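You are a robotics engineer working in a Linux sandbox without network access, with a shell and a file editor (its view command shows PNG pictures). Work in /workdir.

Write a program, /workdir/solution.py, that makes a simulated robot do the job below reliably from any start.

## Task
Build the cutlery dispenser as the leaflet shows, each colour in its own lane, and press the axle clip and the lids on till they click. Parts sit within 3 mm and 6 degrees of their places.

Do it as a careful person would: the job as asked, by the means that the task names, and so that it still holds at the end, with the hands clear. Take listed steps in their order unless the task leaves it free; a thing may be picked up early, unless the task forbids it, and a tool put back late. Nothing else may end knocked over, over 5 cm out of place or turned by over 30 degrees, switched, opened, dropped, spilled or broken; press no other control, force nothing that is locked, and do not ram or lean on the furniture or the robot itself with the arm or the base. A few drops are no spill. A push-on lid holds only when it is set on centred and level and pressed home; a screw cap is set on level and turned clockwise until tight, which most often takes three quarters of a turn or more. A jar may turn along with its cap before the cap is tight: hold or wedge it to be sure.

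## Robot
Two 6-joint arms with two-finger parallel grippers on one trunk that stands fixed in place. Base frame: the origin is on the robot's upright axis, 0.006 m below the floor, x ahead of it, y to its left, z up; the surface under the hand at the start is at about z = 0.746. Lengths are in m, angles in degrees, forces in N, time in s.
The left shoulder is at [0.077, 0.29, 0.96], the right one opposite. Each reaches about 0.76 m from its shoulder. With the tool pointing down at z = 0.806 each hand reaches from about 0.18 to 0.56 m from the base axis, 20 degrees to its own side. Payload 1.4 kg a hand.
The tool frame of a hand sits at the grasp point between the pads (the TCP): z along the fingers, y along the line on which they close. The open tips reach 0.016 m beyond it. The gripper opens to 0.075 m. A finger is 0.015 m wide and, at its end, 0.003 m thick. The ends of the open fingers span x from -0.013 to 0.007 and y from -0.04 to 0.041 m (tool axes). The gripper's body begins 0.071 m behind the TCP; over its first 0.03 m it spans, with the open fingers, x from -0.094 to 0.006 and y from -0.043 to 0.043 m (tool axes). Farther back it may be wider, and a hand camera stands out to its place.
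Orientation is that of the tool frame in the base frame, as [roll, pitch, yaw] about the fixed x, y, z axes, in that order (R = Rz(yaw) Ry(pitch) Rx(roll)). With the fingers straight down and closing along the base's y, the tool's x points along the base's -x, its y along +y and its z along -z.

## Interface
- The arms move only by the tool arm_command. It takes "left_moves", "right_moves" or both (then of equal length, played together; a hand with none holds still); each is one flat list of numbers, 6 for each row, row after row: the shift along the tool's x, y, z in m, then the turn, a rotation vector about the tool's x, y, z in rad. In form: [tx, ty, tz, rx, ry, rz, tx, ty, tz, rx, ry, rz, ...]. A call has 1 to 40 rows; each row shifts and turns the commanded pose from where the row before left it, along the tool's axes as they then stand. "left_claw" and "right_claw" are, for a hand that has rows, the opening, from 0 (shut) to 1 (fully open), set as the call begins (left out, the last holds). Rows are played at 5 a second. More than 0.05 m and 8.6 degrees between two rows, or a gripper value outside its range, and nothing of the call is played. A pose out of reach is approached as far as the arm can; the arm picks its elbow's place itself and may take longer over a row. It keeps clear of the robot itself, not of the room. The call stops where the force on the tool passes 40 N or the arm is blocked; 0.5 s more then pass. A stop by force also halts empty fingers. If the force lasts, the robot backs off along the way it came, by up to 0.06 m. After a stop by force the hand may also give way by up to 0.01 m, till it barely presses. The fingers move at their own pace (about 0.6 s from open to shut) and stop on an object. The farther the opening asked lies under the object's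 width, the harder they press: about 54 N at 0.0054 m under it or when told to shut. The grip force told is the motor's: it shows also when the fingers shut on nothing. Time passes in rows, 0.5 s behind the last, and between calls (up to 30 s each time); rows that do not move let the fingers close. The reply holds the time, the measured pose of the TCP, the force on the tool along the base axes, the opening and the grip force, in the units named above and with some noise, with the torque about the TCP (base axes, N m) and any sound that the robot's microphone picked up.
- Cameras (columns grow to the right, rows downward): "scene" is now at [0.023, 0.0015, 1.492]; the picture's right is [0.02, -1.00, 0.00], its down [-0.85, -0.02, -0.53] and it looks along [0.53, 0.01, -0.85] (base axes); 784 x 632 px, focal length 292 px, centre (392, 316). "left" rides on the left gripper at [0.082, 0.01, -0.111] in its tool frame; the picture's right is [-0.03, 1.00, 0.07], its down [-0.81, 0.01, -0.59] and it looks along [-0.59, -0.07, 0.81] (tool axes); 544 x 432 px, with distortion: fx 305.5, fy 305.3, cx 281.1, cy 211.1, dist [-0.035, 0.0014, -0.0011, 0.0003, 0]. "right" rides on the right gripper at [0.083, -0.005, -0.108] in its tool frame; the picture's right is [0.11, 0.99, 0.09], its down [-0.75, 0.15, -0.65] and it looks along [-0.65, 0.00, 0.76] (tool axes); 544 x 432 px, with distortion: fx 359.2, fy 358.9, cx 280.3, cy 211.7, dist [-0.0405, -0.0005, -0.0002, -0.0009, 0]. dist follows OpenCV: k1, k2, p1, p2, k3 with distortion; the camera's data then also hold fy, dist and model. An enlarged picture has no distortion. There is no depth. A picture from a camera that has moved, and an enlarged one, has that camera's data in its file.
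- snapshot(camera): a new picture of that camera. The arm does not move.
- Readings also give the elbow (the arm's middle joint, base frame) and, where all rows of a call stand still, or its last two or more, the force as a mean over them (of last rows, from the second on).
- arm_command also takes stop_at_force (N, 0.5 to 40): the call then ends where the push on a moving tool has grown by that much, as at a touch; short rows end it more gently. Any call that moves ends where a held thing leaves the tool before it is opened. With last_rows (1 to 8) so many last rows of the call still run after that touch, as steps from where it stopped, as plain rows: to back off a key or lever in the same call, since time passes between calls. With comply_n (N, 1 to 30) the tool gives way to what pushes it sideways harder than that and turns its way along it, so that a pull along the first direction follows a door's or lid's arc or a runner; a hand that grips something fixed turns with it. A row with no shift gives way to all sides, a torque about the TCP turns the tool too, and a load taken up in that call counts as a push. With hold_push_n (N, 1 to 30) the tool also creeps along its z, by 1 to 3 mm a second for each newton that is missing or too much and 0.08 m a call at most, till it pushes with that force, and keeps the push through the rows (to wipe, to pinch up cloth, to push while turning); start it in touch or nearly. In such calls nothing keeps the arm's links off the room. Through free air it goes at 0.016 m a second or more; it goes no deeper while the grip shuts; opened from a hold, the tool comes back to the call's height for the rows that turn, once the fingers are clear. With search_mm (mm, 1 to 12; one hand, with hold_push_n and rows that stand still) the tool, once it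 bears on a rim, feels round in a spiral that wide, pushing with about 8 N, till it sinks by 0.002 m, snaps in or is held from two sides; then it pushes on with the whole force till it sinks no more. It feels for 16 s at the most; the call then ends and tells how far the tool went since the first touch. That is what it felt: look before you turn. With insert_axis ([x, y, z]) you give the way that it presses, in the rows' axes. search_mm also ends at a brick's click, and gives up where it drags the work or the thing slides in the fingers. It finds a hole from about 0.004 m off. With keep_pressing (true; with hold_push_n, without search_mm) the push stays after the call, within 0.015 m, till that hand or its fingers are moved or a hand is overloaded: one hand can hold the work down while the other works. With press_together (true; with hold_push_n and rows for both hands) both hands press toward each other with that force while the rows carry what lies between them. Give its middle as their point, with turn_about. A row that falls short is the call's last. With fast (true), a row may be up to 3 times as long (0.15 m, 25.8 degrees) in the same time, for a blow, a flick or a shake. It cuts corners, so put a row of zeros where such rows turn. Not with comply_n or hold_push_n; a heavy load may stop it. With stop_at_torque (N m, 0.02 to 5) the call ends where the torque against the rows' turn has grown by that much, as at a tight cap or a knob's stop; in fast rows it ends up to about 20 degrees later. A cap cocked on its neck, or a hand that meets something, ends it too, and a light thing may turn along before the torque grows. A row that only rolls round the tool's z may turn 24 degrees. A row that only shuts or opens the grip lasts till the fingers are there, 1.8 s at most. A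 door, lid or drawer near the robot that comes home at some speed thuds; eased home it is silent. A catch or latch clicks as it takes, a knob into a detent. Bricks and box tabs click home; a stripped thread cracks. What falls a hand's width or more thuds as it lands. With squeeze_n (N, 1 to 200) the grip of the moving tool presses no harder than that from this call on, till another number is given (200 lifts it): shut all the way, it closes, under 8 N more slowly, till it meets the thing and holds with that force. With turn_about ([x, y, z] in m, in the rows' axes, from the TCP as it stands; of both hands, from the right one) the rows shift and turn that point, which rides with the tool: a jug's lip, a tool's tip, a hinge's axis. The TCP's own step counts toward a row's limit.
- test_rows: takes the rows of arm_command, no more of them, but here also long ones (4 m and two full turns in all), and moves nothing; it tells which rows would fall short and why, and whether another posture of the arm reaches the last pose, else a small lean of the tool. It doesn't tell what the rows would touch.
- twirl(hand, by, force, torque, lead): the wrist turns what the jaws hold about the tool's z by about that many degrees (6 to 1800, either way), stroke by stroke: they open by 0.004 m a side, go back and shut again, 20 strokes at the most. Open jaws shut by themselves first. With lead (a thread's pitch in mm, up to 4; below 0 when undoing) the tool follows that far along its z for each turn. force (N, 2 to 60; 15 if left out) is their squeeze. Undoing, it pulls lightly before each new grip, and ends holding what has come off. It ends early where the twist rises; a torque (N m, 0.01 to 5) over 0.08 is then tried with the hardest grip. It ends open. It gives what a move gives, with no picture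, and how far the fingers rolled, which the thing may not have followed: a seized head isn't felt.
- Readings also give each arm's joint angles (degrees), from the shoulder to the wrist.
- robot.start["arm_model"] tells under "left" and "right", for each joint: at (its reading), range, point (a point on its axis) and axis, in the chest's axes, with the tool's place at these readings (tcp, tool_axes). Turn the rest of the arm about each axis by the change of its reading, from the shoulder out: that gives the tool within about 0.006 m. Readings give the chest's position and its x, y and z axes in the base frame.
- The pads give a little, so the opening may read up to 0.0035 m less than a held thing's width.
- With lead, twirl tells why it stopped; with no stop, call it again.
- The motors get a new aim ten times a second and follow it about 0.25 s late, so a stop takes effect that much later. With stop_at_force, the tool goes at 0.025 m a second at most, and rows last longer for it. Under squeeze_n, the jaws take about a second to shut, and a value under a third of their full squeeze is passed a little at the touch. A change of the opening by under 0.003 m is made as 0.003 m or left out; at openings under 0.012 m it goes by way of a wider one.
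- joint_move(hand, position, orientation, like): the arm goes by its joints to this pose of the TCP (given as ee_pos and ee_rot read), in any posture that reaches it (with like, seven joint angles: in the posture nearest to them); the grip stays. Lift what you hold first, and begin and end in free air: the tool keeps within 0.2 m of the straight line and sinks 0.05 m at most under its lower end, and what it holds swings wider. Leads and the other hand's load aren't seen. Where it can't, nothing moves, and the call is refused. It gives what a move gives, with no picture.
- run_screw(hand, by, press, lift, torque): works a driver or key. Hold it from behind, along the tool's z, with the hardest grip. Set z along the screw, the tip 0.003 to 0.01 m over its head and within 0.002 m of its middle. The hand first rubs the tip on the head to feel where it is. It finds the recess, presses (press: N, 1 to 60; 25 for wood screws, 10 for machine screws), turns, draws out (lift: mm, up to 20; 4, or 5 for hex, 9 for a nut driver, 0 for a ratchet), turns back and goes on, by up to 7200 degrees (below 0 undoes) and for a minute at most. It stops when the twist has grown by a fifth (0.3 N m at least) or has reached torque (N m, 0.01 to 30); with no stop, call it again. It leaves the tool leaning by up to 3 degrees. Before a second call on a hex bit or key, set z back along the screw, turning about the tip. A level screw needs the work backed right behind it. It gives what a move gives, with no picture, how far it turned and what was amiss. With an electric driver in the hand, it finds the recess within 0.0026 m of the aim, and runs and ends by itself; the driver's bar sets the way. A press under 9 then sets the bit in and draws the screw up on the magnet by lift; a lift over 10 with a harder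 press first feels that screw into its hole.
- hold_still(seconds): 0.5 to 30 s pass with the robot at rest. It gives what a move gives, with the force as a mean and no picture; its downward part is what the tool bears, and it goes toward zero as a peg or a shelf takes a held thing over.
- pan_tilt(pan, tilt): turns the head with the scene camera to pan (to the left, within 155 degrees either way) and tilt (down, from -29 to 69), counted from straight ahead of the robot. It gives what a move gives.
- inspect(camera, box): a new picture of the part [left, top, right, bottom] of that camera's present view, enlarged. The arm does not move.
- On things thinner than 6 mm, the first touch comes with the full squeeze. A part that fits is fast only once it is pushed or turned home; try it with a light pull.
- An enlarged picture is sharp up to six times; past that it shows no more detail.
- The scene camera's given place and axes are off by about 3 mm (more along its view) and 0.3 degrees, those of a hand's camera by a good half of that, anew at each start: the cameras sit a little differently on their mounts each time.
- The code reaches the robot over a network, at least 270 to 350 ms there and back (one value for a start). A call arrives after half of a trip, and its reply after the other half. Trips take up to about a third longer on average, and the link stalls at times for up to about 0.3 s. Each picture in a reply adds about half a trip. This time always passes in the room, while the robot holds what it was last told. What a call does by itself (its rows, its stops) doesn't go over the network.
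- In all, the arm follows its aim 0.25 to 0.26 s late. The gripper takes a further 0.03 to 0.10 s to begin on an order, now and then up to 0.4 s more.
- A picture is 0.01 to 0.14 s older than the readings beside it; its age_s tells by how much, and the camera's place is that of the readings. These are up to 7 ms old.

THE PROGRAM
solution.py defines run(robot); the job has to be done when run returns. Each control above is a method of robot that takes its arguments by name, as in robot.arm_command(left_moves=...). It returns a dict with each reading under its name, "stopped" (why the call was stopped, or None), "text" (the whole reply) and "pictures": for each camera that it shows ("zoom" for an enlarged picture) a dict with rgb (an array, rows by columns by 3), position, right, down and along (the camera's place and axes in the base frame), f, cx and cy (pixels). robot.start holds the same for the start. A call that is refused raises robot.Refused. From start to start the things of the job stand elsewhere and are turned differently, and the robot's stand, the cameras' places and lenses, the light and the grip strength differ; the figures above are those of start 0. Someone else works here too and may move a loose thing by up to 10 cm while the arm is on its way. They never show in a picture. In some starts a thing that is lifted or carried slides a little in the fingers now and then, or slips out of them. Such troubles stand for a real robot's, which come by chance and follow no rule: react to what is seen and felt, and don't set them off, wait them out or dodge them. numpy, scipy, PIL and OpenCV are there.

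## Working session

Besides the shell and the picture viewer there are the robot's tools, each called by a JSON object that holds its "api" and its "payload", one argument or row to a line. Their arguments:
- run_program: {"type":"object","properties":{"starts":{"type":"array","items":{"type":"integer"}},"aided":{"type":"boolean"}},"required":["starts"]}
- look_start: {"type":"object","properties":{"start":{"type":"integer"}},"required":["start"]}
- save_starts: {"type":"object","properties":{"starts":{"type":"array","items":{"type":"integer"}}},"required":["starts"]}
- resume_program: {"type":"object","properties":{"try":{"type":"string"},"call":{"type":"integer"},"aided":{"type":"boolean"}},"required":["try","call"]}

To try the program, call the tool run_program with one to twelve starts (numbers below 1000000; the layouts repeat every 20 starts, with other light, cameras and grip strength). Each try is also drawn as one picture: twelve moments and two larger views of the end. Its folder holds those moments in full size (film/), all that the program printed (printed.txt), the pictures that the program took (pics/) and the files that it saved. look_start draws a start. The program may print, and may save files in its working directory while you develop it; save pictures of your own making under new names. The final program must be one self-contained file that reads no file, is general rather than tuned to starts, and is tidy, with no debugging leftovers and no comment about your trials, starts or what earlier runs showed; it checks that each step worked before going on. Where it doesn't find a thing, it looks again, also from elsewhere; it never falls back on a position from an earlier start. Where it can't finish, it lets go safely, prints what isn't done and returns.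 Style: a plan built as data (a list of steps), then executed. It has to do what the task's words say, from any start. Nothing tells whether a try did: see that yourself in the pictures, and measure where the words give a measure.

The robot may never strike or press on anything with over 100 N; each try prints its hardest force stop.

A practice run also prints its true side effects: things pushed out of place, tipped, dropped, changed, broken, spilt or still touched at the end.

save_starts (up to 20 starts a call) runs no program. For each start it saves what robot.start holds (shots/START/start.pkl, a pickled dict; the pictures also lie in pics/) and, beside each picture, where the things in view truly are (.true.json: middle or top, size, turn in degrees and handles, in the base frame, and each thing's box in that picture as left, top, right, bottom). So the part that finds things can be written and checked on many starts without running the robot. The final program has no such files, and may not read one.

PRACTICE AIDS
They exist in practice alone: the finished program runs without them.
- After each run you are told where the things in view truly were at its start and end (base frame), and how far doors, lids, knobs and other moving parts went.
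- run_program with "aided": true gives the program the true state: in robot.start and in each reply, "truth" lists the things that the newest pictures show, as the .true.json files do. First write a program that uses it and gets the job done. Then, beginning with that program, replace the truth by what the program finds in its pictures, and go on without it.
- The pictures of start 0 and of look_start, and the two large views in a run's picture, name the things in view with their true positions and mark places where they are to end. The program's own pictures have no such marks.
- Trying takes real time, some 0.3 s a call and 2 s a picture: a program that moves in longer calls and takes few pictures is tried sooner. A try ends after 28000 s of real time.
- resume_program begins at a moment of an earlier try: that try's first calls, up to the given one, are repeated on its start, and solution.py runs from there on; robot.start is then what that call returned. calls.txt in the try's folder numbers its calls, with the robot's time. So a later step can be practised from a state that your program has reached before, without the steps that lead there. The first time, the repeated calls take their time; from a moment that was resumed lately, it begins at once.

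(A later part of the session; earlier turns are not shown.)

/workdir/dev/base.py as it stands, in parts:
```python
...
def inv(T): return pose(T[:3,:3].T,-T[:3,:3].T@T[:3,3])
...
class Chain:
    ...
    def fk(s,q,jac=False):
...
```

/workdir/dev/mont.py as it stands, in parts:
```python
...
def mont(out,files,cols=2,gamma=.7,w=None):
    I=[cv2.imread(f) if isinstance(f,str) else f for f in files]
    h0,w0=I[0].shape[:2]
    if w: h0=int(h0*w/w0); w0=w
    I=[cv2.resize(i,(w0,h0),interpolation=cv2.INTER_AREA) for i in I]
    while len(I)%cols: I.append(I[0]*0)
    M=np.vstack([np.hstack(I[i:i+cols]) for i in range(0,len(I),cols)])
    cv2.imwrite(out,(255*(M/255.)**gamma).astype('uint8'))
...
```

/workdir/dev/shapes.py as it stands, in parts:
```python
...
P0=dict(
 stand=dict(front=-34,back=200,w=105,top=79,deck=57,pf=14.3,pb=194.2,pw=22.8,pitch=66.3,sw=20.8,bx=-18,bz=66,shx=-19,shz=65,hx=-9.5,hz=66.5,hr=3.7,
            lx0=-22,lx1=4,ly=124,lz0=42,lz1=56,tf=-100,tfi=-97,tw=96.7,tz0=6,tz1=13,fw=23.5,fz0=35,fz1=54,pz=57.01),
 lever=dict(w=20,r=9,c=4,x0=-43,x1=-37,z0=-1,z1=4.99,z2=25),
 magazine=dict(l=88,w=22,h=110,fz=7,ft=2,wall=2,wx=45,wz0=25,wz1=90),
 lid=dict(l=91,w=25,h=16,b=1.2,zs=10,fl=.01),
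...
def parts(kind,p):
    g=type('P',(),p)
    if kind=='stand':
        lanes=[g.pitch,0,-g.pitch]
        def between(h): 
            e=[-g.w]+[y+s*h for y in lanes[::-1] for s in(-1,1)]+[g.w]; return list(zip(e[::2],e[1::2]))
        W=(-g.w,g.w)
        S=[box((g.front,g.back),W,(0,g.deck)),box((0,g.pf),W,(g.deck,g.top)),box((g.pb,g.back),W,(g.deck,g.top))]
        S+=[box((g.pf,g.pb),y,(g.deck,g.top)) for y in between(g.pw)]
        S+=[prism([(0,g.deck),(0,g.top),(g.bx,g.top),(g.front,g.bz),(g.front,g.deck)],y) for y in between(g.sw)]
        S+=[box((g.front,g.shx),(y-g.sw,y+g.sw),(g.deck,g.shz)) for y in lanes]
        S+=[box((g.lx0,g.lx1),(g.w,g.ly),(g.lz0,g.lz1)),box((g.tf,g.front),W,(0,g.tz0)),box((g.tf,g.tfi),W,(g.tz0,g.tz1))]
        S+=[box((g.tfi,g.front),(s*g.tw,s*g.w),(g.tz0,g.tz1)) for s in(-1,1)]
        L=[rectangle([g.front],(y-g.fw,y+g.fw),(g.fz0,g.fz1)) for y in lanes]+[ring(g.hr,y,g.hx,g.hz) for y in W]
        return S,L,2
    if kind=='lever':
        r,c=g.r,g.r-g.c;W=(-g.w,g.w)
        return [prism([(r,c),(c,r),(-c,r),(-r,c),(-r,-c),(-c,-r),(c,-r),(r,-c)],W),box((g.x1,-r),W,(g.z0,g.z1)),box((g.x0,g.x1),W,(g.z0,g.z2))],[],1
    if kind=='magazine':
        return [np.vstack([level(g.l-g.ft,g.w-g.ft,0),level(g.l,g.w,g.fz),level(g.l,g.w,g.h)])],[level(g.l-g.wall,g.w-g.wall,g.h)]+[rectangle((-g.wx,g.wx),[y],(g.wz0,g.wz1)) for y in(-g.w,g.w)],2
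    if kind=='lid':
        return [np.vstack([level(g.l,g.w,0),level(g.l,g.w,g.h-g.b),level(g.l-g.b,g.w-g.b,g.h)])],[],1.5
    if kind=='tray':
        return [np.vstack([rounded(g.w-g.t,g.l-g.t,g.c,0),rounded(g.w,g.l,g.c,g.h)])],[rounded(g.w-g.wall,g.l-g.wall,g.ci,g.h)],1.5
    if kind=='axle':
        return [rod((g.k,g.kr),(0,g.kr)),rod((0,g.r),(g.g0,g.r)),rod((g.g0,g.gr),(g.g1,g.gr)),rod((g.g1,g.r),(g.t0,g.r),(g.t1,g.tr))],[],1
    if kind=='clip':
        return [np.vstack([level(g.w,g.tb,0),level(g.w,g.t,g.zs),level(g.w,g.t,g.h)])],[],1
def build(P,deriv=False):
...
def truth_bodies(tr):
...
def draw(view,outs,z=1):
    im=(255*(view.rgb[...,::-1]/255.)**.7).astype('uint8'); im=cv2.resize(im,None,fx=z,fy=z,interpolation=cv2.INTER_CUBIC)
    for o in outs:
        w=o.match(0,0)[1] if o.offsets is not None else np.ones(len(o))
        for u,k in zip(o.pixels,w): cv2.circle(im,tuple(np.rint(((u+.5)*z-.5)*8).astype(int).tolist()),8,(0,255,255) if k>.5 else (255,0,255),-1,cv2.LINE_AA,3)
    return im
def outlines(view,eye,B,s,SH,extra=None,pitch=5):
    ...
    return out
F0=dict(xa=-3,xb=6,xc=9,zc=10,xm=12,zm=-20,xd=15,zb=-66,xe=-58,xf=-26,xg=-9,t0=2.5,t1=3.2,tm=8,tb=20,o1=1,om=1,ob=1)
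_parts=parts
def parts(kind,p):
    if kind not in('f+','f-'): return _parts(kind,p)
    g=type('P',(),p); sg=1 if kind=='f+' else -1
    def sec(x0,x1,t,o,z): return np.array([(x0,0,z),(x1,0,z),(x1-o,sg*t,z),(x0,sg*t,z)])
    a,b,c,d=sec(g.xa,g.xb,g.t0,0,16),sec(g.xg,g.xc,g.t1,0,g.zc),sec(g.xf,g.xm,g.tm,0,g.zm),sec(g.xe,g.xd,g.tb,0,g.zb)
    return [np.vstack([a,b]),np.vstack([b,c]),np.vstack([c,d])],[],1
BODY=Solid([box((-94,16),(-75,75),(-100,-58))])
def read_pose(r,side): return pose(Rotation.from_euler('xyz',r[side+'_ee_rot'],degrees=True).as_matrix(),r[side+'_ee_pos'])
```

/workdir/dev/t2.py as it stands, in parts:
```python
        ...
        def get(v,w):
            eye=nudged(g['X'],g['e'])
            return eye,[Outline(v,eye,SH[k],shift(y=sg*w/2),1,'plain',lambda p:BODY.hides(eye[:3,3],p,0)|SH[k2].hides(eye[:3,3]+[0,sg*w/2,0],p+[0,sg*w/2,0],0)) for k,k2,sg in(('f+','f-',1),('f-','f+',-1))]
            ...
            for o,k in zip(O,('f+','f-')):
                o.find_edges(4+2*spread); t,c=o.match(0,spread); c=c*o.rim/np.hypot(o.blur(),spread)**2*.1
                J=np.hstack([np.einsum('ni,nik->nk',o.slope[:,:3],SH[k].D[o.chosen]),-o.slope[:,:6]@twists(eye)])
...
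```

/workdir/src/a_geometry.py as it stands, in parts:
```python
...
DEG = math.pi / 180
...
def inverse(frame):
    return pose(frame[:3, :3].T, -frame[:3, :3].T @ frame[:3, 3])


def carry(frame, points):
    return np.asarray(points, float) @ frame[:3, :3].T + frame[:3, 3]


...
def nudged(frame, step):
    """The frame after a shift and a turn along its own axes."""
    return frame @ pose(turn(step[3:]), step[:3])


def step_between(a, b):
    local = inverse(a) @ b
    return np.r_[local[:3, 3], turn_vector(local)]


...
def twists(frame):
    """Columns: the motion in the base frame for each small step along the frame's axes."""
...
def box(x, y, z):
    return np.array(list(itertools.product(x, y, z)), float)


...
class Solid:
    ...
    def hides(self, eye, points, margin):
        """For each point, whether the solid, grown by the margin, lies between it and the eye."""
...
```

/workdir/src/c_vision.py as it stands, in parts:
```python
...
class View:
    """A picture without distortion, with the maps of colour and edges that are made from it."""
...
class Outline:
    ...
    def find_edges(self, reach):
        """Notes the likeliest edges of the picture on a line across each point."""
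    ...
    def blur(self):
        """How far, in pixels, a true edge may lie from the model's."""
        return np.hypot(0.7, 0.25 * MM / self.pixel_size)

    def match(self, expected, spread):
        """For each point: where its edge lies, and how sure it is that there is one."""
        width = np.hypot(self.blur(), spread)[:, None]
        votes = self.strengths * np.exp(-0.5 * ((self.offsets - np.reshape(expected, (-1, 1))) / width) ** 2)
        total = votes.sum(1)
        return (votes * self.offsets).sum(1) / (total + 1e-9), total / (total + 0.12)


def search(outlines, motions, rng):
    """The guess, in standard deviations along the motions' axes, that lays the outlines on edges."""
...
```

View /workdir/tmp/a.png

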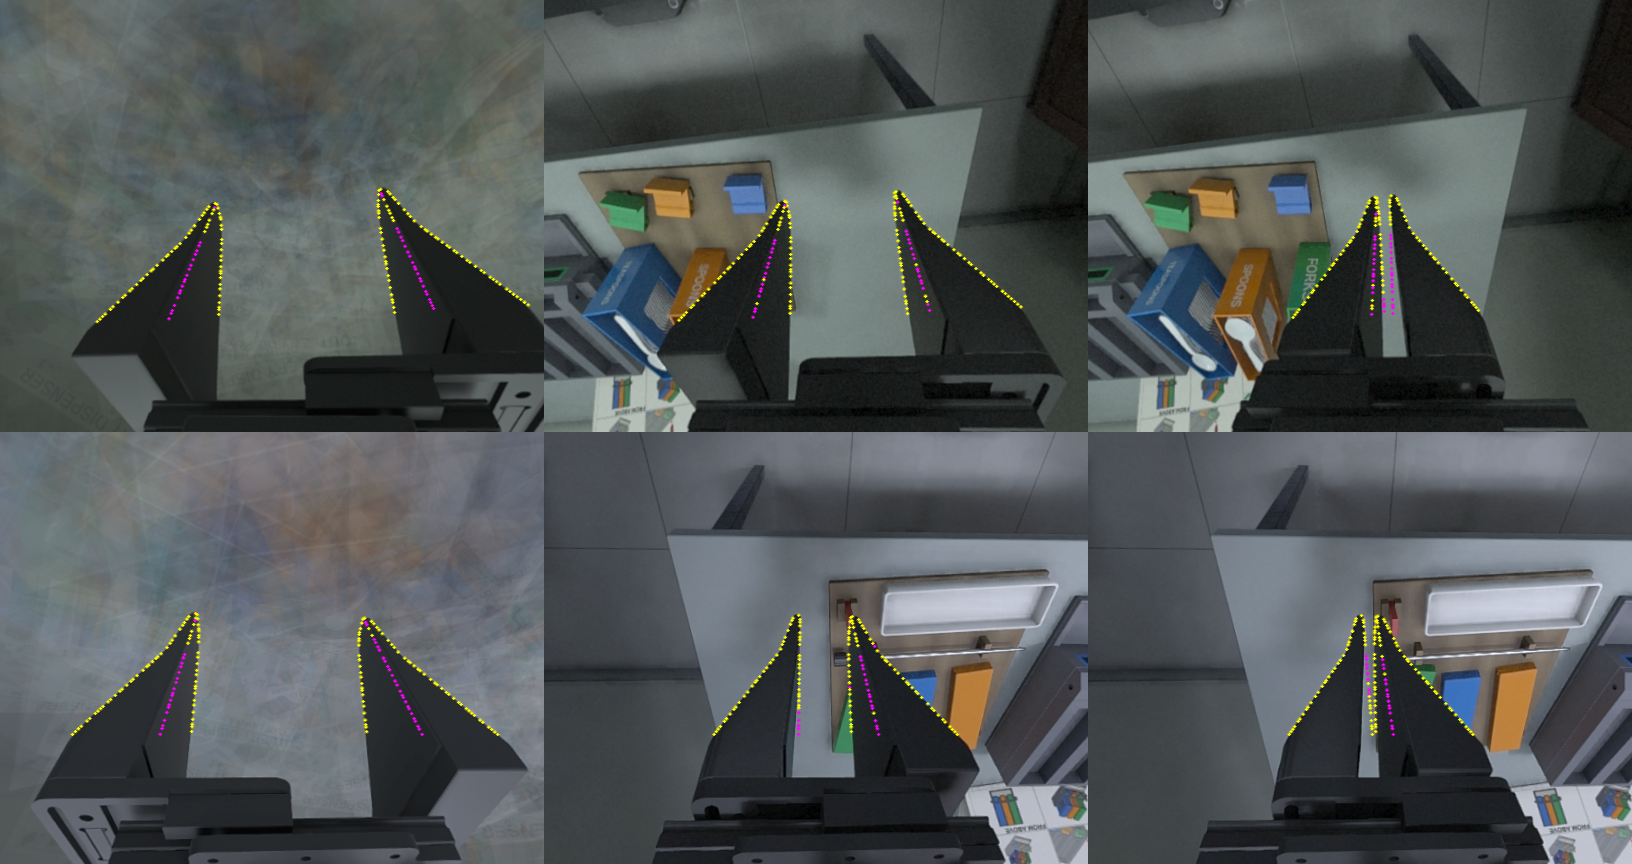

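```bash
cd /workdir/dev; python3 - <<'E'
s=open('shapes.py').read()
s=s.replace("F0=dict(xa=-3,xb=6,xc=9,zc=10,xm=12,zm=-20,xd=15,zb=-66,xe=-58,xf=-26,xg=-9,t0=2.5,t1=3.2,tm=8,tb=20,o1=1,om=1,ob=1)","F0=dict(xa=-5,xb=5.5,xc=6.3,zc=10,xm=6.3,zm=-11,xd=6.3,zb=-63,xe=-80,xf=-33,xg=-12,t0=2.8,t1=3.5,tm=7.5,tb=29,o1=0.05,om=.5,ob=2.5)")
s=s.replace("np.array([(x0,0,z),(x1,0,z),(x1-o,sg*t,z),(x0,sg*t,z)])","np.array([(x0,sg*o,z),(x1,sg*o,z),(x1,sg*t,z),(x0,sg*t,z)])")
s=s.replace("g.t1,0,g.zc","g.t1,g.o1,g.zc").replace("g.tm,0,g.zm","g.tm,g.om,g.zm").replace("g.tb,0,g.zb","g.tb,g.ob,g.zb").replace("box((-94,16),(-75,75),(-100,-58))","box((-94,9),(-75,75),(-100,-58))")
open('shapes.py','w').write(s)
s=open('t2.py').read()
s=s.replace("c*o.rim/","c*(.3+.7*o.rim)/")+"\njson.dump(F,open('F.json','w'))\n"
open('t2.py','w').write(s)
E
python3 t2.py | head -2
cat > ba.py <<'E'
from shapes import *; from mont import mont
import sys
sys.path.insert(0,'.')
from base import Chain
F=json.load(open('F.json')); FS=build({'f+':F,'f-':F})
rng=np.random.default_rng(0)
def handmask(g,eye):
    if 'X' not in g: return None
    I=g['X']@inverse(eye); e=g['X'][:3,3]
    def f(p):
        p=carry(I,p)
        return BODY.hides(e,p,0)|FS['f+'].hides(e-[0,.0375,0],p-[0,.0375,0],.003)|FS['f-'].hides(e+[0,.0375,0],p+[0,.0375,0],.003)
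    return f
def load():
    S=[]
    for f in sorted(glob.glob('../runs/00[78]*/z.pkl')):
        Z=pickle.load(open(f,'rb')); B,s=truth_bodies(Z['truth'])
        V=[dict(pic=p,cam='scene') for p in Z['zooms']]
        V+=[dict(pic=v['pic'],cam=v['side'],q=v['q'],qc=v['qc'],r=v['r']) for v in Z['views']]
        if '007' in f:
            for k,v in pickle.load(open('../runs/005_start3/z.pkl','rb')).items():
                sd='left' if k in('lever','lever2','slot','ledge') else 'right'
                q=np.radians(v['r'][sd+'_joint angles'])[[0,1,3,4,5,6]]
                V+=[dict(pic=v[w],cam=sd,q=q,r=v['r'],extra=w) for w in('full','zoom')]
        S.append(dict(B=B,s=s,V=V,start=Z['start']))
    return S
def pnp(v,g,eye,B,s,SH,L):
    O=outlines(v,eye,B,s,SH,handmask(g,eye))
    if not O: return eye,0,0
    d=L@search(list(O.values()),[o.motion[...,:6]@(-twists(eye)@L) for o in O.values()],rng)
    eye=nudged(eye,d)
    for spread in (4,2,1):
        O=outlines(v,eye,B,s,SH,handmask(g,eye)); H=np.diag(1/np.r_[[.005]*3,[.03]*3]**2); b=np.zeros(6);cs=[]
        if not O: return eye,0,0
        for o in O.values():
            o.find_edges(3+2*spread); t,c=o.match(0,spread); cs.append(c); c=c/np.hypot(o.blur(),spread)**2*.1; J=-o.slope[:,:6]@twists(eye)
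            H+=J.T@(J*c[:,None]); b+=J.T@(c*t)
        eye=nudged(eye,np.linalg.solve(H,b))
    cs=np.concatenate(cs)
    return eye,cs.mean(),len(cs)
if __name__=='__main__':
    S=load(); SH=build(P0)
    for st in S:
        B,s=st['B'],st['s']; sc=[]
        for sd in ('scene','left','right'):
            if sd!='scene':
                ch=Chain(st['start'],sd); Hq=np.eye(6)/(1.5*DEG)**2; bq=np.zeros(6)
            for rep in range(2):
              for g in st['V']:
                if g['cam']!=sd or (rep and g['score']>.6): continue
                v=View(sd,g['pic'])
                if sd=='scene': g['eye'],g['score'],n=pnp(v,g,v.given,B,s,SH,np.diag([.004]*3+[.4*DEG]*3)); continue
                g['X']=inverse(read_pose(g['r'],sd))@v.given
                if g.get('extra')=='zoom': g['eye'],g['score']=last['eye'],last['score']; continue
                C=np.linalg.inv(Hq); dq=C@bq
                T,J,_=ch.fk(g['q']+dq,True); eye=T@g['X']; J[:3]-=np.cross(J[3:].T,T[:3,3]).T; A=np.linalg.solve(twists(eye),J)
                R=A@A.T*(.6*DEG)**2+np.diag([.002]*3+[.3*DEG]*3)**2
                g['eye'],g['score'],n=pnp(v,g,eye,B,s,SH,np.linalg.cholesky(A@C@A.T+R)); last=g
                if n<100: g['score']=0
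                if g['score']>.6:
                    W=np.linalg.inv(R); Hq+=A.T@W@A; bq+=A.T@W@(step_between(eye,g['eye'])+A@dq)
            if sd!='scene': print(sd,(np.linalg.solve(Hq,bq)/DEG).round(1),' '.join('%d'%(100*g['score']) for g in st['V'] if g['cam']==sd))
    pickle.dump([[{k:g[k] for k in g if k!='pic'} for g in st['V']] for st in S],open('pnp.pkl','wb'))
E
time python3 ba.py
```

```text
{'xa': -4.0, 'xb': 5.6, 'xc': 5.9, 'zc': 7.1, 'xm': 5.9, 'zm': -10.5, 'xd': 6.7, 'zb': -64.4, 'xe': -78.4, 'xf': -28.7, 'xg': -13.6, 't0': 2.8, 't1': 4.2, 'tm': 7.5, 'tb': 28.9, 'o1': 0.1, 'om': 0.8, 'ob': 4.5}
[-0.   -0.19  0.47  0.05 -0.05 -0.03] [0.79 0.51 0.61 0.15 0.24 0.33]
left [ 1.2 -5.2  6.1 -7.3  0.1  0.3] 65 67 67 78 78 78 80 79 76 74 81 81 82 80 80 81 79 81 78 75 77 82 69 69 78 78 69 69 79 79
right [-0.  -1.8  2.9 -2.7  0.5  2.7] 83 82 82 83 80 81 81 84 86 84 80 81 82 81 83 80 85 83 85 82 83 81 78 78 79 79 75 75 78 78 76 76 79 79 76 76
left [ 0.6 -0.1  0.2  0.5  1.4  0. ] 79 80 80 82 82 81 78 79 83 80 80 82 83 81 81 81 78 80 82 82 79 82
right [ 1.3 -0.9  1.2 -0.9  2.9  2.9] 82 78 80 80 80 81 78 77 79 83 82 78 82 82 80 78 79 80 86 82 78 84
left [ 0.8 -4.4  5.3 -4.1 -0.2  5.6] 71 81 78 79 81 80 81 80 81 75 79 76 81 81 81 76 79 79 79 73 80 80
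right [ 0.  -0.5  0.9  0.1  0.3  0.2] 84 83 80 80 79 81 83 84 81 79 78 80 81 80 78 82 80 80 85 79 80 81
left [ 2.5 -3.6  4.1 -5.2  2.6 -0.6] 80 77 80 80 79 79 83 80 80 84 82 82 84 81 80 84 83 83 71 83 82 80
right [-0.2  1.1 -1.   1.7  0.4  0.2] 84 84 78 82 83 78 82 83 83 79 82 79 78 81 84 82 82 82 83 83 84 85
left [-0.1  0.1  0.6 -0.1 -0.9 -3.7] 77 78 82 76 81 76 78 82 79 77 77 78 76 76 76 81 81 77 75 80 78 77
right [ 0.2  2.8 -3.2  3.7  1.6  0.3] 82 83 81 82 78 79 80 82 81 81 80 79 79 83 83 82 80 82 78 82 81 84
real	0m34.889s
user	0m34.229s
sys	0m0.278s
```

```bash
cd /workdir/dev; cat > ba2.py <<'E'
from ba import *
S=load()
if os.path.exists('ba.pkl'):
    old,Pold=pickle.load(open('ba.pkl','rb'))
    for st,o in zip(S,old):
        st['B']=o['B']
        for g,h in zip(st['V'],o['V']): g.update(h)
    P={k:{n:Pold[k].get(n,v) for n,v in p.items()} for k,p in P0.items()}
else:
    for st,V in zip(S,pickle.load(open('pnp.pkl','rb'))):
        for g,h in zip(st['V'],V): g.update(h)
    P={k:dict(p) for k,p in P0.items()}
for a in sys.argv[2:]:
    k,n,v=a.split('.',2); P[k][n]=float(v)
off={};n=0
for k,p in P.items(): off[k]=np.arange(n,n+len(p)); n+=len(p)
ns=n
for st in S:
    for b in list(st['B'].values())+st['V']: b['ix']=np.arange(n,n+6); n+=6
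fixed={('stand','back'),('stand','top'),('lever','w'),('magazine','l'),('lid','l'),('tray','l'),('axle','t1'),('clip','w'),('clip','h')}
fixed={('stand','w'),('clip','h')}
for spread in eval(sys.argv[1]):
    P['lever']['z1']=min(P['lever']['z1'],P['lever']['r']-P['lever']['c']+3)
    SH=build(P,True); H=np.zeros((n,n)); b=np.zeros(n); tot=[]
    for k in P:
        for i,m in zip(off[k],P[k]): H[i,i]=1e4 if (k,m) in fixed else .5
    for st in S:
        for nm,o in st['B'].items(): H[o['ix'],o['ix']]+=1/np.r_[[.002]*3,[.02]*3]**2*(1e6 if 'stand' in nm else 1)
        for g in st['V']:
            H[g['ix'],g['ix']]+=1/np.r_[[.004]*3,[.02]*3]**2
            v=View(g['cam'],g['pic']); O=outlines(v,g['eye'],st['B'],st['s'],SH,handmask(g,g['eye']))
            for nm,o in O.items():
                B=st['B'][nm]; k=B['kind']; sp=spread*MM/o.pixel_size
                o.find_edges(int(min(25,4+2*np.median(sp)))); t,c=o.match(0,sp); tot.append(o.match(0,0)[1].mean()); c=c/np.hypot(o.blur(),sp)**2*.1
                J=np.hstack([np.einsum('ni,nik->nk',o.slope[:,:3]@B['T'][:3,:3]*st['s'],SH[k].D[o.chosen]),o.slope[:,:6]@twists(B['T']),-o.slope[:,:6]@twists(g['eye'])])
                ix=np.r_[off[k],B['ix'],g['ix']]; H[np.ix_(ix,ix)]+=J.T@(J*c[:,None]); b[ix]+=J.T@(c*t)
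    d=np.linalg.solve(H,b)*1.2
    for k in P:
        for i,m in zip(off[k],P[k]): P[k][m]+=d[i]
    for st in S:
        for o in st['B'].values(): o['T']=nudged(o['T'],d[o['ix']])
        for g in st['V']: g['eye']=nudged(g['eye'],d[g['ix']])
    print(spread,round(np.mean(tot),3),np.abs(d[:ns]).max().round(2),end='; ')
for k in P: print('\n',k,' '.join('%s=%.1f'%x for x in P[k].items()),end='')
print()
for st in S:
    I=inverse(st['B']['dispenser stand']['T'])
    print(round(st['s'],3),' '.join('%s %.1f'%(o['kind'][:3],(I@o['T'])[2,3]/st['s']*1000) for o in st['B'].values()))
st=S[0];SH=build(P);ims=[]
for g in st['V']:
    if g.get('extra')=='zoom':
        v=View(g['cam'],g['pic']); O=outlines(v,g['eye'],st['B'],st['s'],SH,handmask(g,g['eye']))
        for o in O.values(): o.find_edges(8)
        ims.append(draw(v,O.values()))
mont('../tmp/a.png',[ims[i] for i in (1,2,4,5,6,7,8,9,10)],3,1)
for st in S:
    for g in st['V']: g.pop('pic')
    st['start'].pop('pictures')
pickle.dump((S,P),open('ba.pkl','wb'))
E
time python3 ba2.py "[2,1.5,1.2,1,.7,.5,.3,0,0]"
```

```text
2 0.682 2.97; 1.5 0.743 3.07; 1.2 0.759 1.16; 1 0.767 0.77; 0.7 0.773 1.14; 0.5 0.779 0.41; 0.3 0.775 0.52; 0 0.776 1.17; 0 0.776 0.91; 
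 stand front=-33.5 back=197.9 w=105.0 top=77.6 deck=56.0 pf=14.9 pb=192.3 pw=22.8 pitch=66.0 sw=20.6 bx=-17.2 bz=64.8 shx=-18.9 shz=64.5 hx=-9.5 hz=65.0 hr=3.3 lx0=-25.5 lx1=6.4 ly=123.9 lz0=39.5 lz1=55.2 tf=-101.4 tfi=-101.4 tw=96.9 tz0=7.3 tz1=12.2 fw=23.3 fz0=30.9 fz1=54.0 pz=57.0
 lever w=20.0 r=8.7 c=3.2 x0=-42.5 x1=-37.4 z0=0.2 z1=6.8 z2=25.0
 magazine l=87.7 w=21.8 h=109.8 fz=4.5 ft=2.7 wall=1.3 wx=49.7 wz0=32.4 wz1=88.6
 lid l=90.7 w=24.8 h=15.1 b=0.0 zs=10.0 fl=0.0
 tray l=95.0 w=29.0 h=19.1 c=3.6 wall=-0.0 ci=3.9 t=0.3
 axle k=-15.3 kr=8.1 r=1.4 g0=211.1 g1=220.2 gr=1.1 t0=223.8 t1=227.9 tr=0.3
 clip w=10.9 t=2.9 h=42.0 zs=15.3 tb=1.1
1.082 sta 0.0 tra 10.6 lev 15.9 mag 5.9 lev 16.2 mag 5.8 lev 16.1 mag 6.1 axl 25.0 lid 7.8 lid 7.8 lid 7.8 cli 8.3
0.94 sta 0.0 tra 10.5 lev 17.4 mag 7.8 lev 17.8 mag 7.5 lev 17.8 mag 7.7 axl 25.8 lid 7.6 lid 7.7 lid 7.6 cli 7.6
1.079 sta 0.0 tra 10.7 lev 15.9 mag 6.4 lev 16.3 mag 6.5 lev 16.4 mag 6.6 axl 25.4 lid 7.9 lid 7.9 lid 7.3 cli 7.7
0.947 sta 0.0 tra 10.4 lev 16.5 mag 7.5 lev 17.0 mag 7.3 lev 17.4 mag 6.9 axl 25.6 lid 7.8 lid 8.0 lid 7.5 cli 7.6
1.03 sta 0.0 tra 10.5 lev 17.4 mag 7.4 lev 17.6 mag 8.4 lev 17.6 mag 7.2 axl 25.9 lid 7.8 lid 7.9 lid 8.1 cli 7.7
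real	1m17.926s
user	1m16.438s
sys	0m0.503s
```

View /workdir/tmp/a.png

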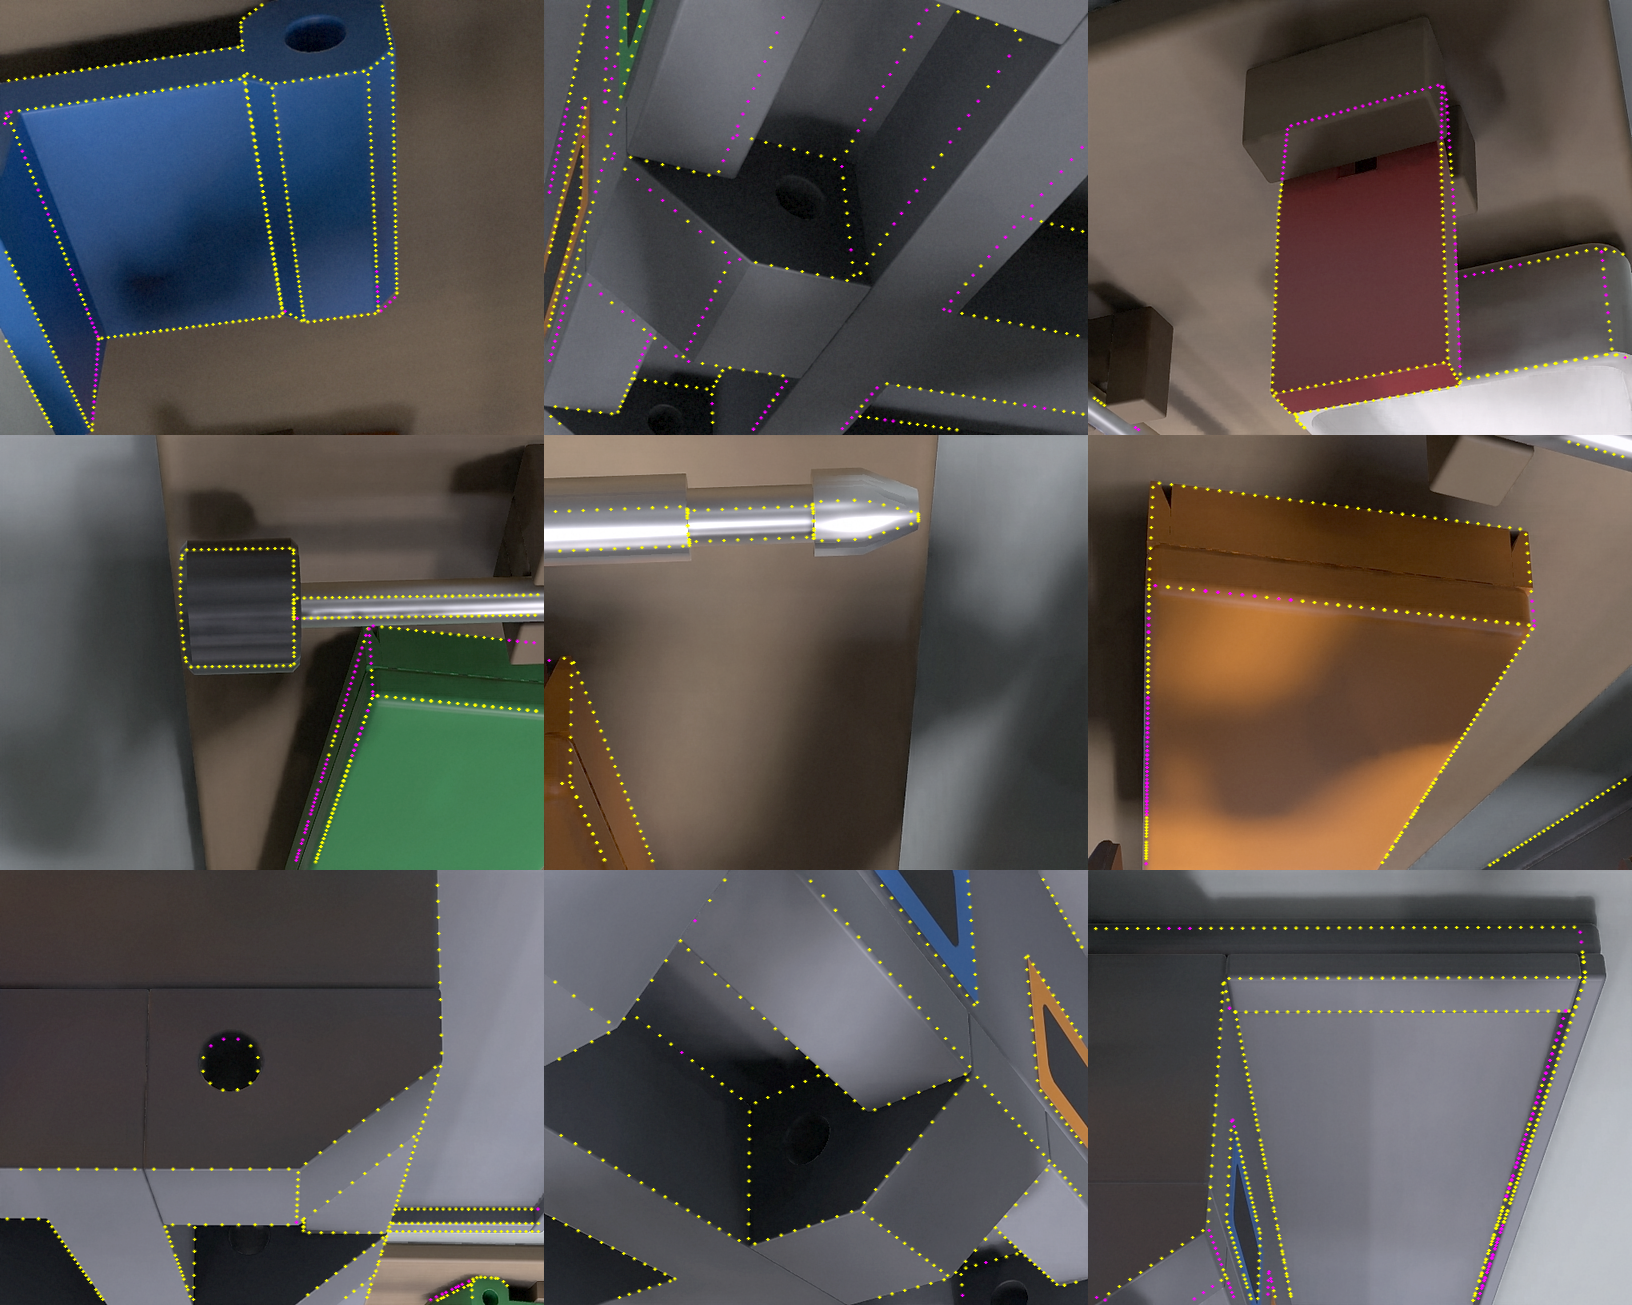

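```bash
cd /workdir/dev; sed -i "s/fixed={('stand','w'),('clip','h')}/fixed={('stand','pitch'),('clip','h'),('axle','r'),('axle','gr'),('axle','tr'),('tray','h'),('lid','b'),('axle','k')}/" ba2.py
sed -i "s/(0,g.deck)),box((0,g.pf)/(g.z0,g.deck)),box((0,g.pf)/; s/W,(0,g.tz0))/W,(g.z0,g.tz0))/; s/pz=57.01/z0=0/" shapes.py
python3 - <<'E'
s=open('../src/c_vision.py').read()
s=s.replace("""        total = votes.sum(1)
        return (votes * self.offsets).sum(1) / (total + 1e-9), total / (total + 0.12)""","""        best = votes.argmax(1)[:, None]
        vote = np.take_along_axis(votes, best, 1)[:, 0]
        return np.take_along_axis(self.offsets, best, 1)[:, 0], vote / (vote + 0.12)""")
open('../src/c_vision.py','w').write(s)
E
time python3 ba2.py "[.7,.7,.5,.5,.4,.3,.3,.2,0,0,0,0]" stand.tf.-103 stand.tfi.-99.5 stand.z0.-1 tray.h.22 tray.wall.2.5 tray.c.4 tray.ci.3 axle.r.3 axle.gr.2 axle.tr.1.2 axle.k.-16 axle.kr.8.8 lid.b.0.7 lid.h.15.8 lid.w.25 lid.l.91 magazine.w.22 magazine.l.88 magazine.wall.2 magazine.fz.6 lever.x0.-43 lever.r.9 lever.z0.0 clip.t.3 clip.w.11
```

```text
0.7 0.727 2.16; 0.7 0.752 2.56; 0.5 0.758 1.98; 0.5 0.759 1.18; 0.4 0.76 1.13; 0.3 0.766 0.68; 0.3 0.764 0.44; 0.2 0.766 0.24; 0 0.765 0.44; 0 0.766 0.47; 0 0.768 0.69; 0 0.765 0.33; 
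 stand front=-33.6 back=198.1 w=105.0 top=77.7 deck=56.1 pf=14.9 pb=192.5 pw=22.8 pitch=66.1 sw=20.6 bx=-17.2 bz=64.8 shx=-18.9 shz=64.6 hx=-9.5 hz=65.1 hr=3.3 lx0=-25.4 lx1=6.5 ly=124.0 lz0=39.5 lz1=55.2 tf=-101.4 tfi=-101.4 tw=96.9 tz0=7.4 tz1=12.2 fw=23.3 fz0=30.9 fz1=54.0 z0=0.0
 lever w=20.0 r=8.7 c=3.2 x0=-42.5 x1=-37.4 z0=0.2 z1=6.8 z2=25.0
 magazine l=87.6 w=21.9 h=109.4 fz=2.9 ft=2.3 wall=1.8 wx=49.8 wz0=31.4 wz1=88.1
 lid l=90.7 w=24.8 h=15.1 b=0.1 zs=10.0 fl=0.0
 tray l=95.1 w=28.9 h=22.0 c=3.4 wall=-0.0 ci=7.6 t=0.9
 axle k=-16.0 kr=7.9 r=2.6 g0=211.0 g1=216.7 gr=2.0 t0=216.8 t1=227.6 tr=1.2
 clip w=10.9 t=2.9 h=42.0 zs=16.4 tb=0.9
1.082 sta 0.0 tra 8.7 lev 15.9 mag 6.2 lev 16.2 mag 6.3 lev 16.0 mag 6.6 axl 25.0 lid 7.9 lid 8.0 lid 8.0 cli 8.5
0.94 sta 0.0 tra 8.4 lev 17.5 mag 8.1 lev 17.8 mag 7.9 lev 17.9 mag 8.1 axl 25.3 lid 7.6 lid 7.8 lid 7.7 cli 7.7
1.079 sta 0.0 tra 8.4 lev 16.2 mag 6.9 lev 16.5 mag 7.1 lev 16.5 mag 7.1 axl 25.2 lid 8.0 lid 8.0 lid 7.5 cli 7.7
0.947 sta 0.0 tra 8.1 lev 16.9 mag 8.1 lev 17.2 mag 7.6 lev 17.4 mag 7.5 axl 24.0 lid 7.9 lid 8.0 lid 7.6 cli 7.7
1.03 sta 0.0 tra 7.9 lev 17.6 mag 7.9 lev 17.7 mag 8.7 lev 17.7 mag 7.7 axl 25.4 lid 7.9 lid 8.0 lid 8.2 cli 7.7
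real	1m29.069s
user	1m28.359s
sys	0m0.461s
```

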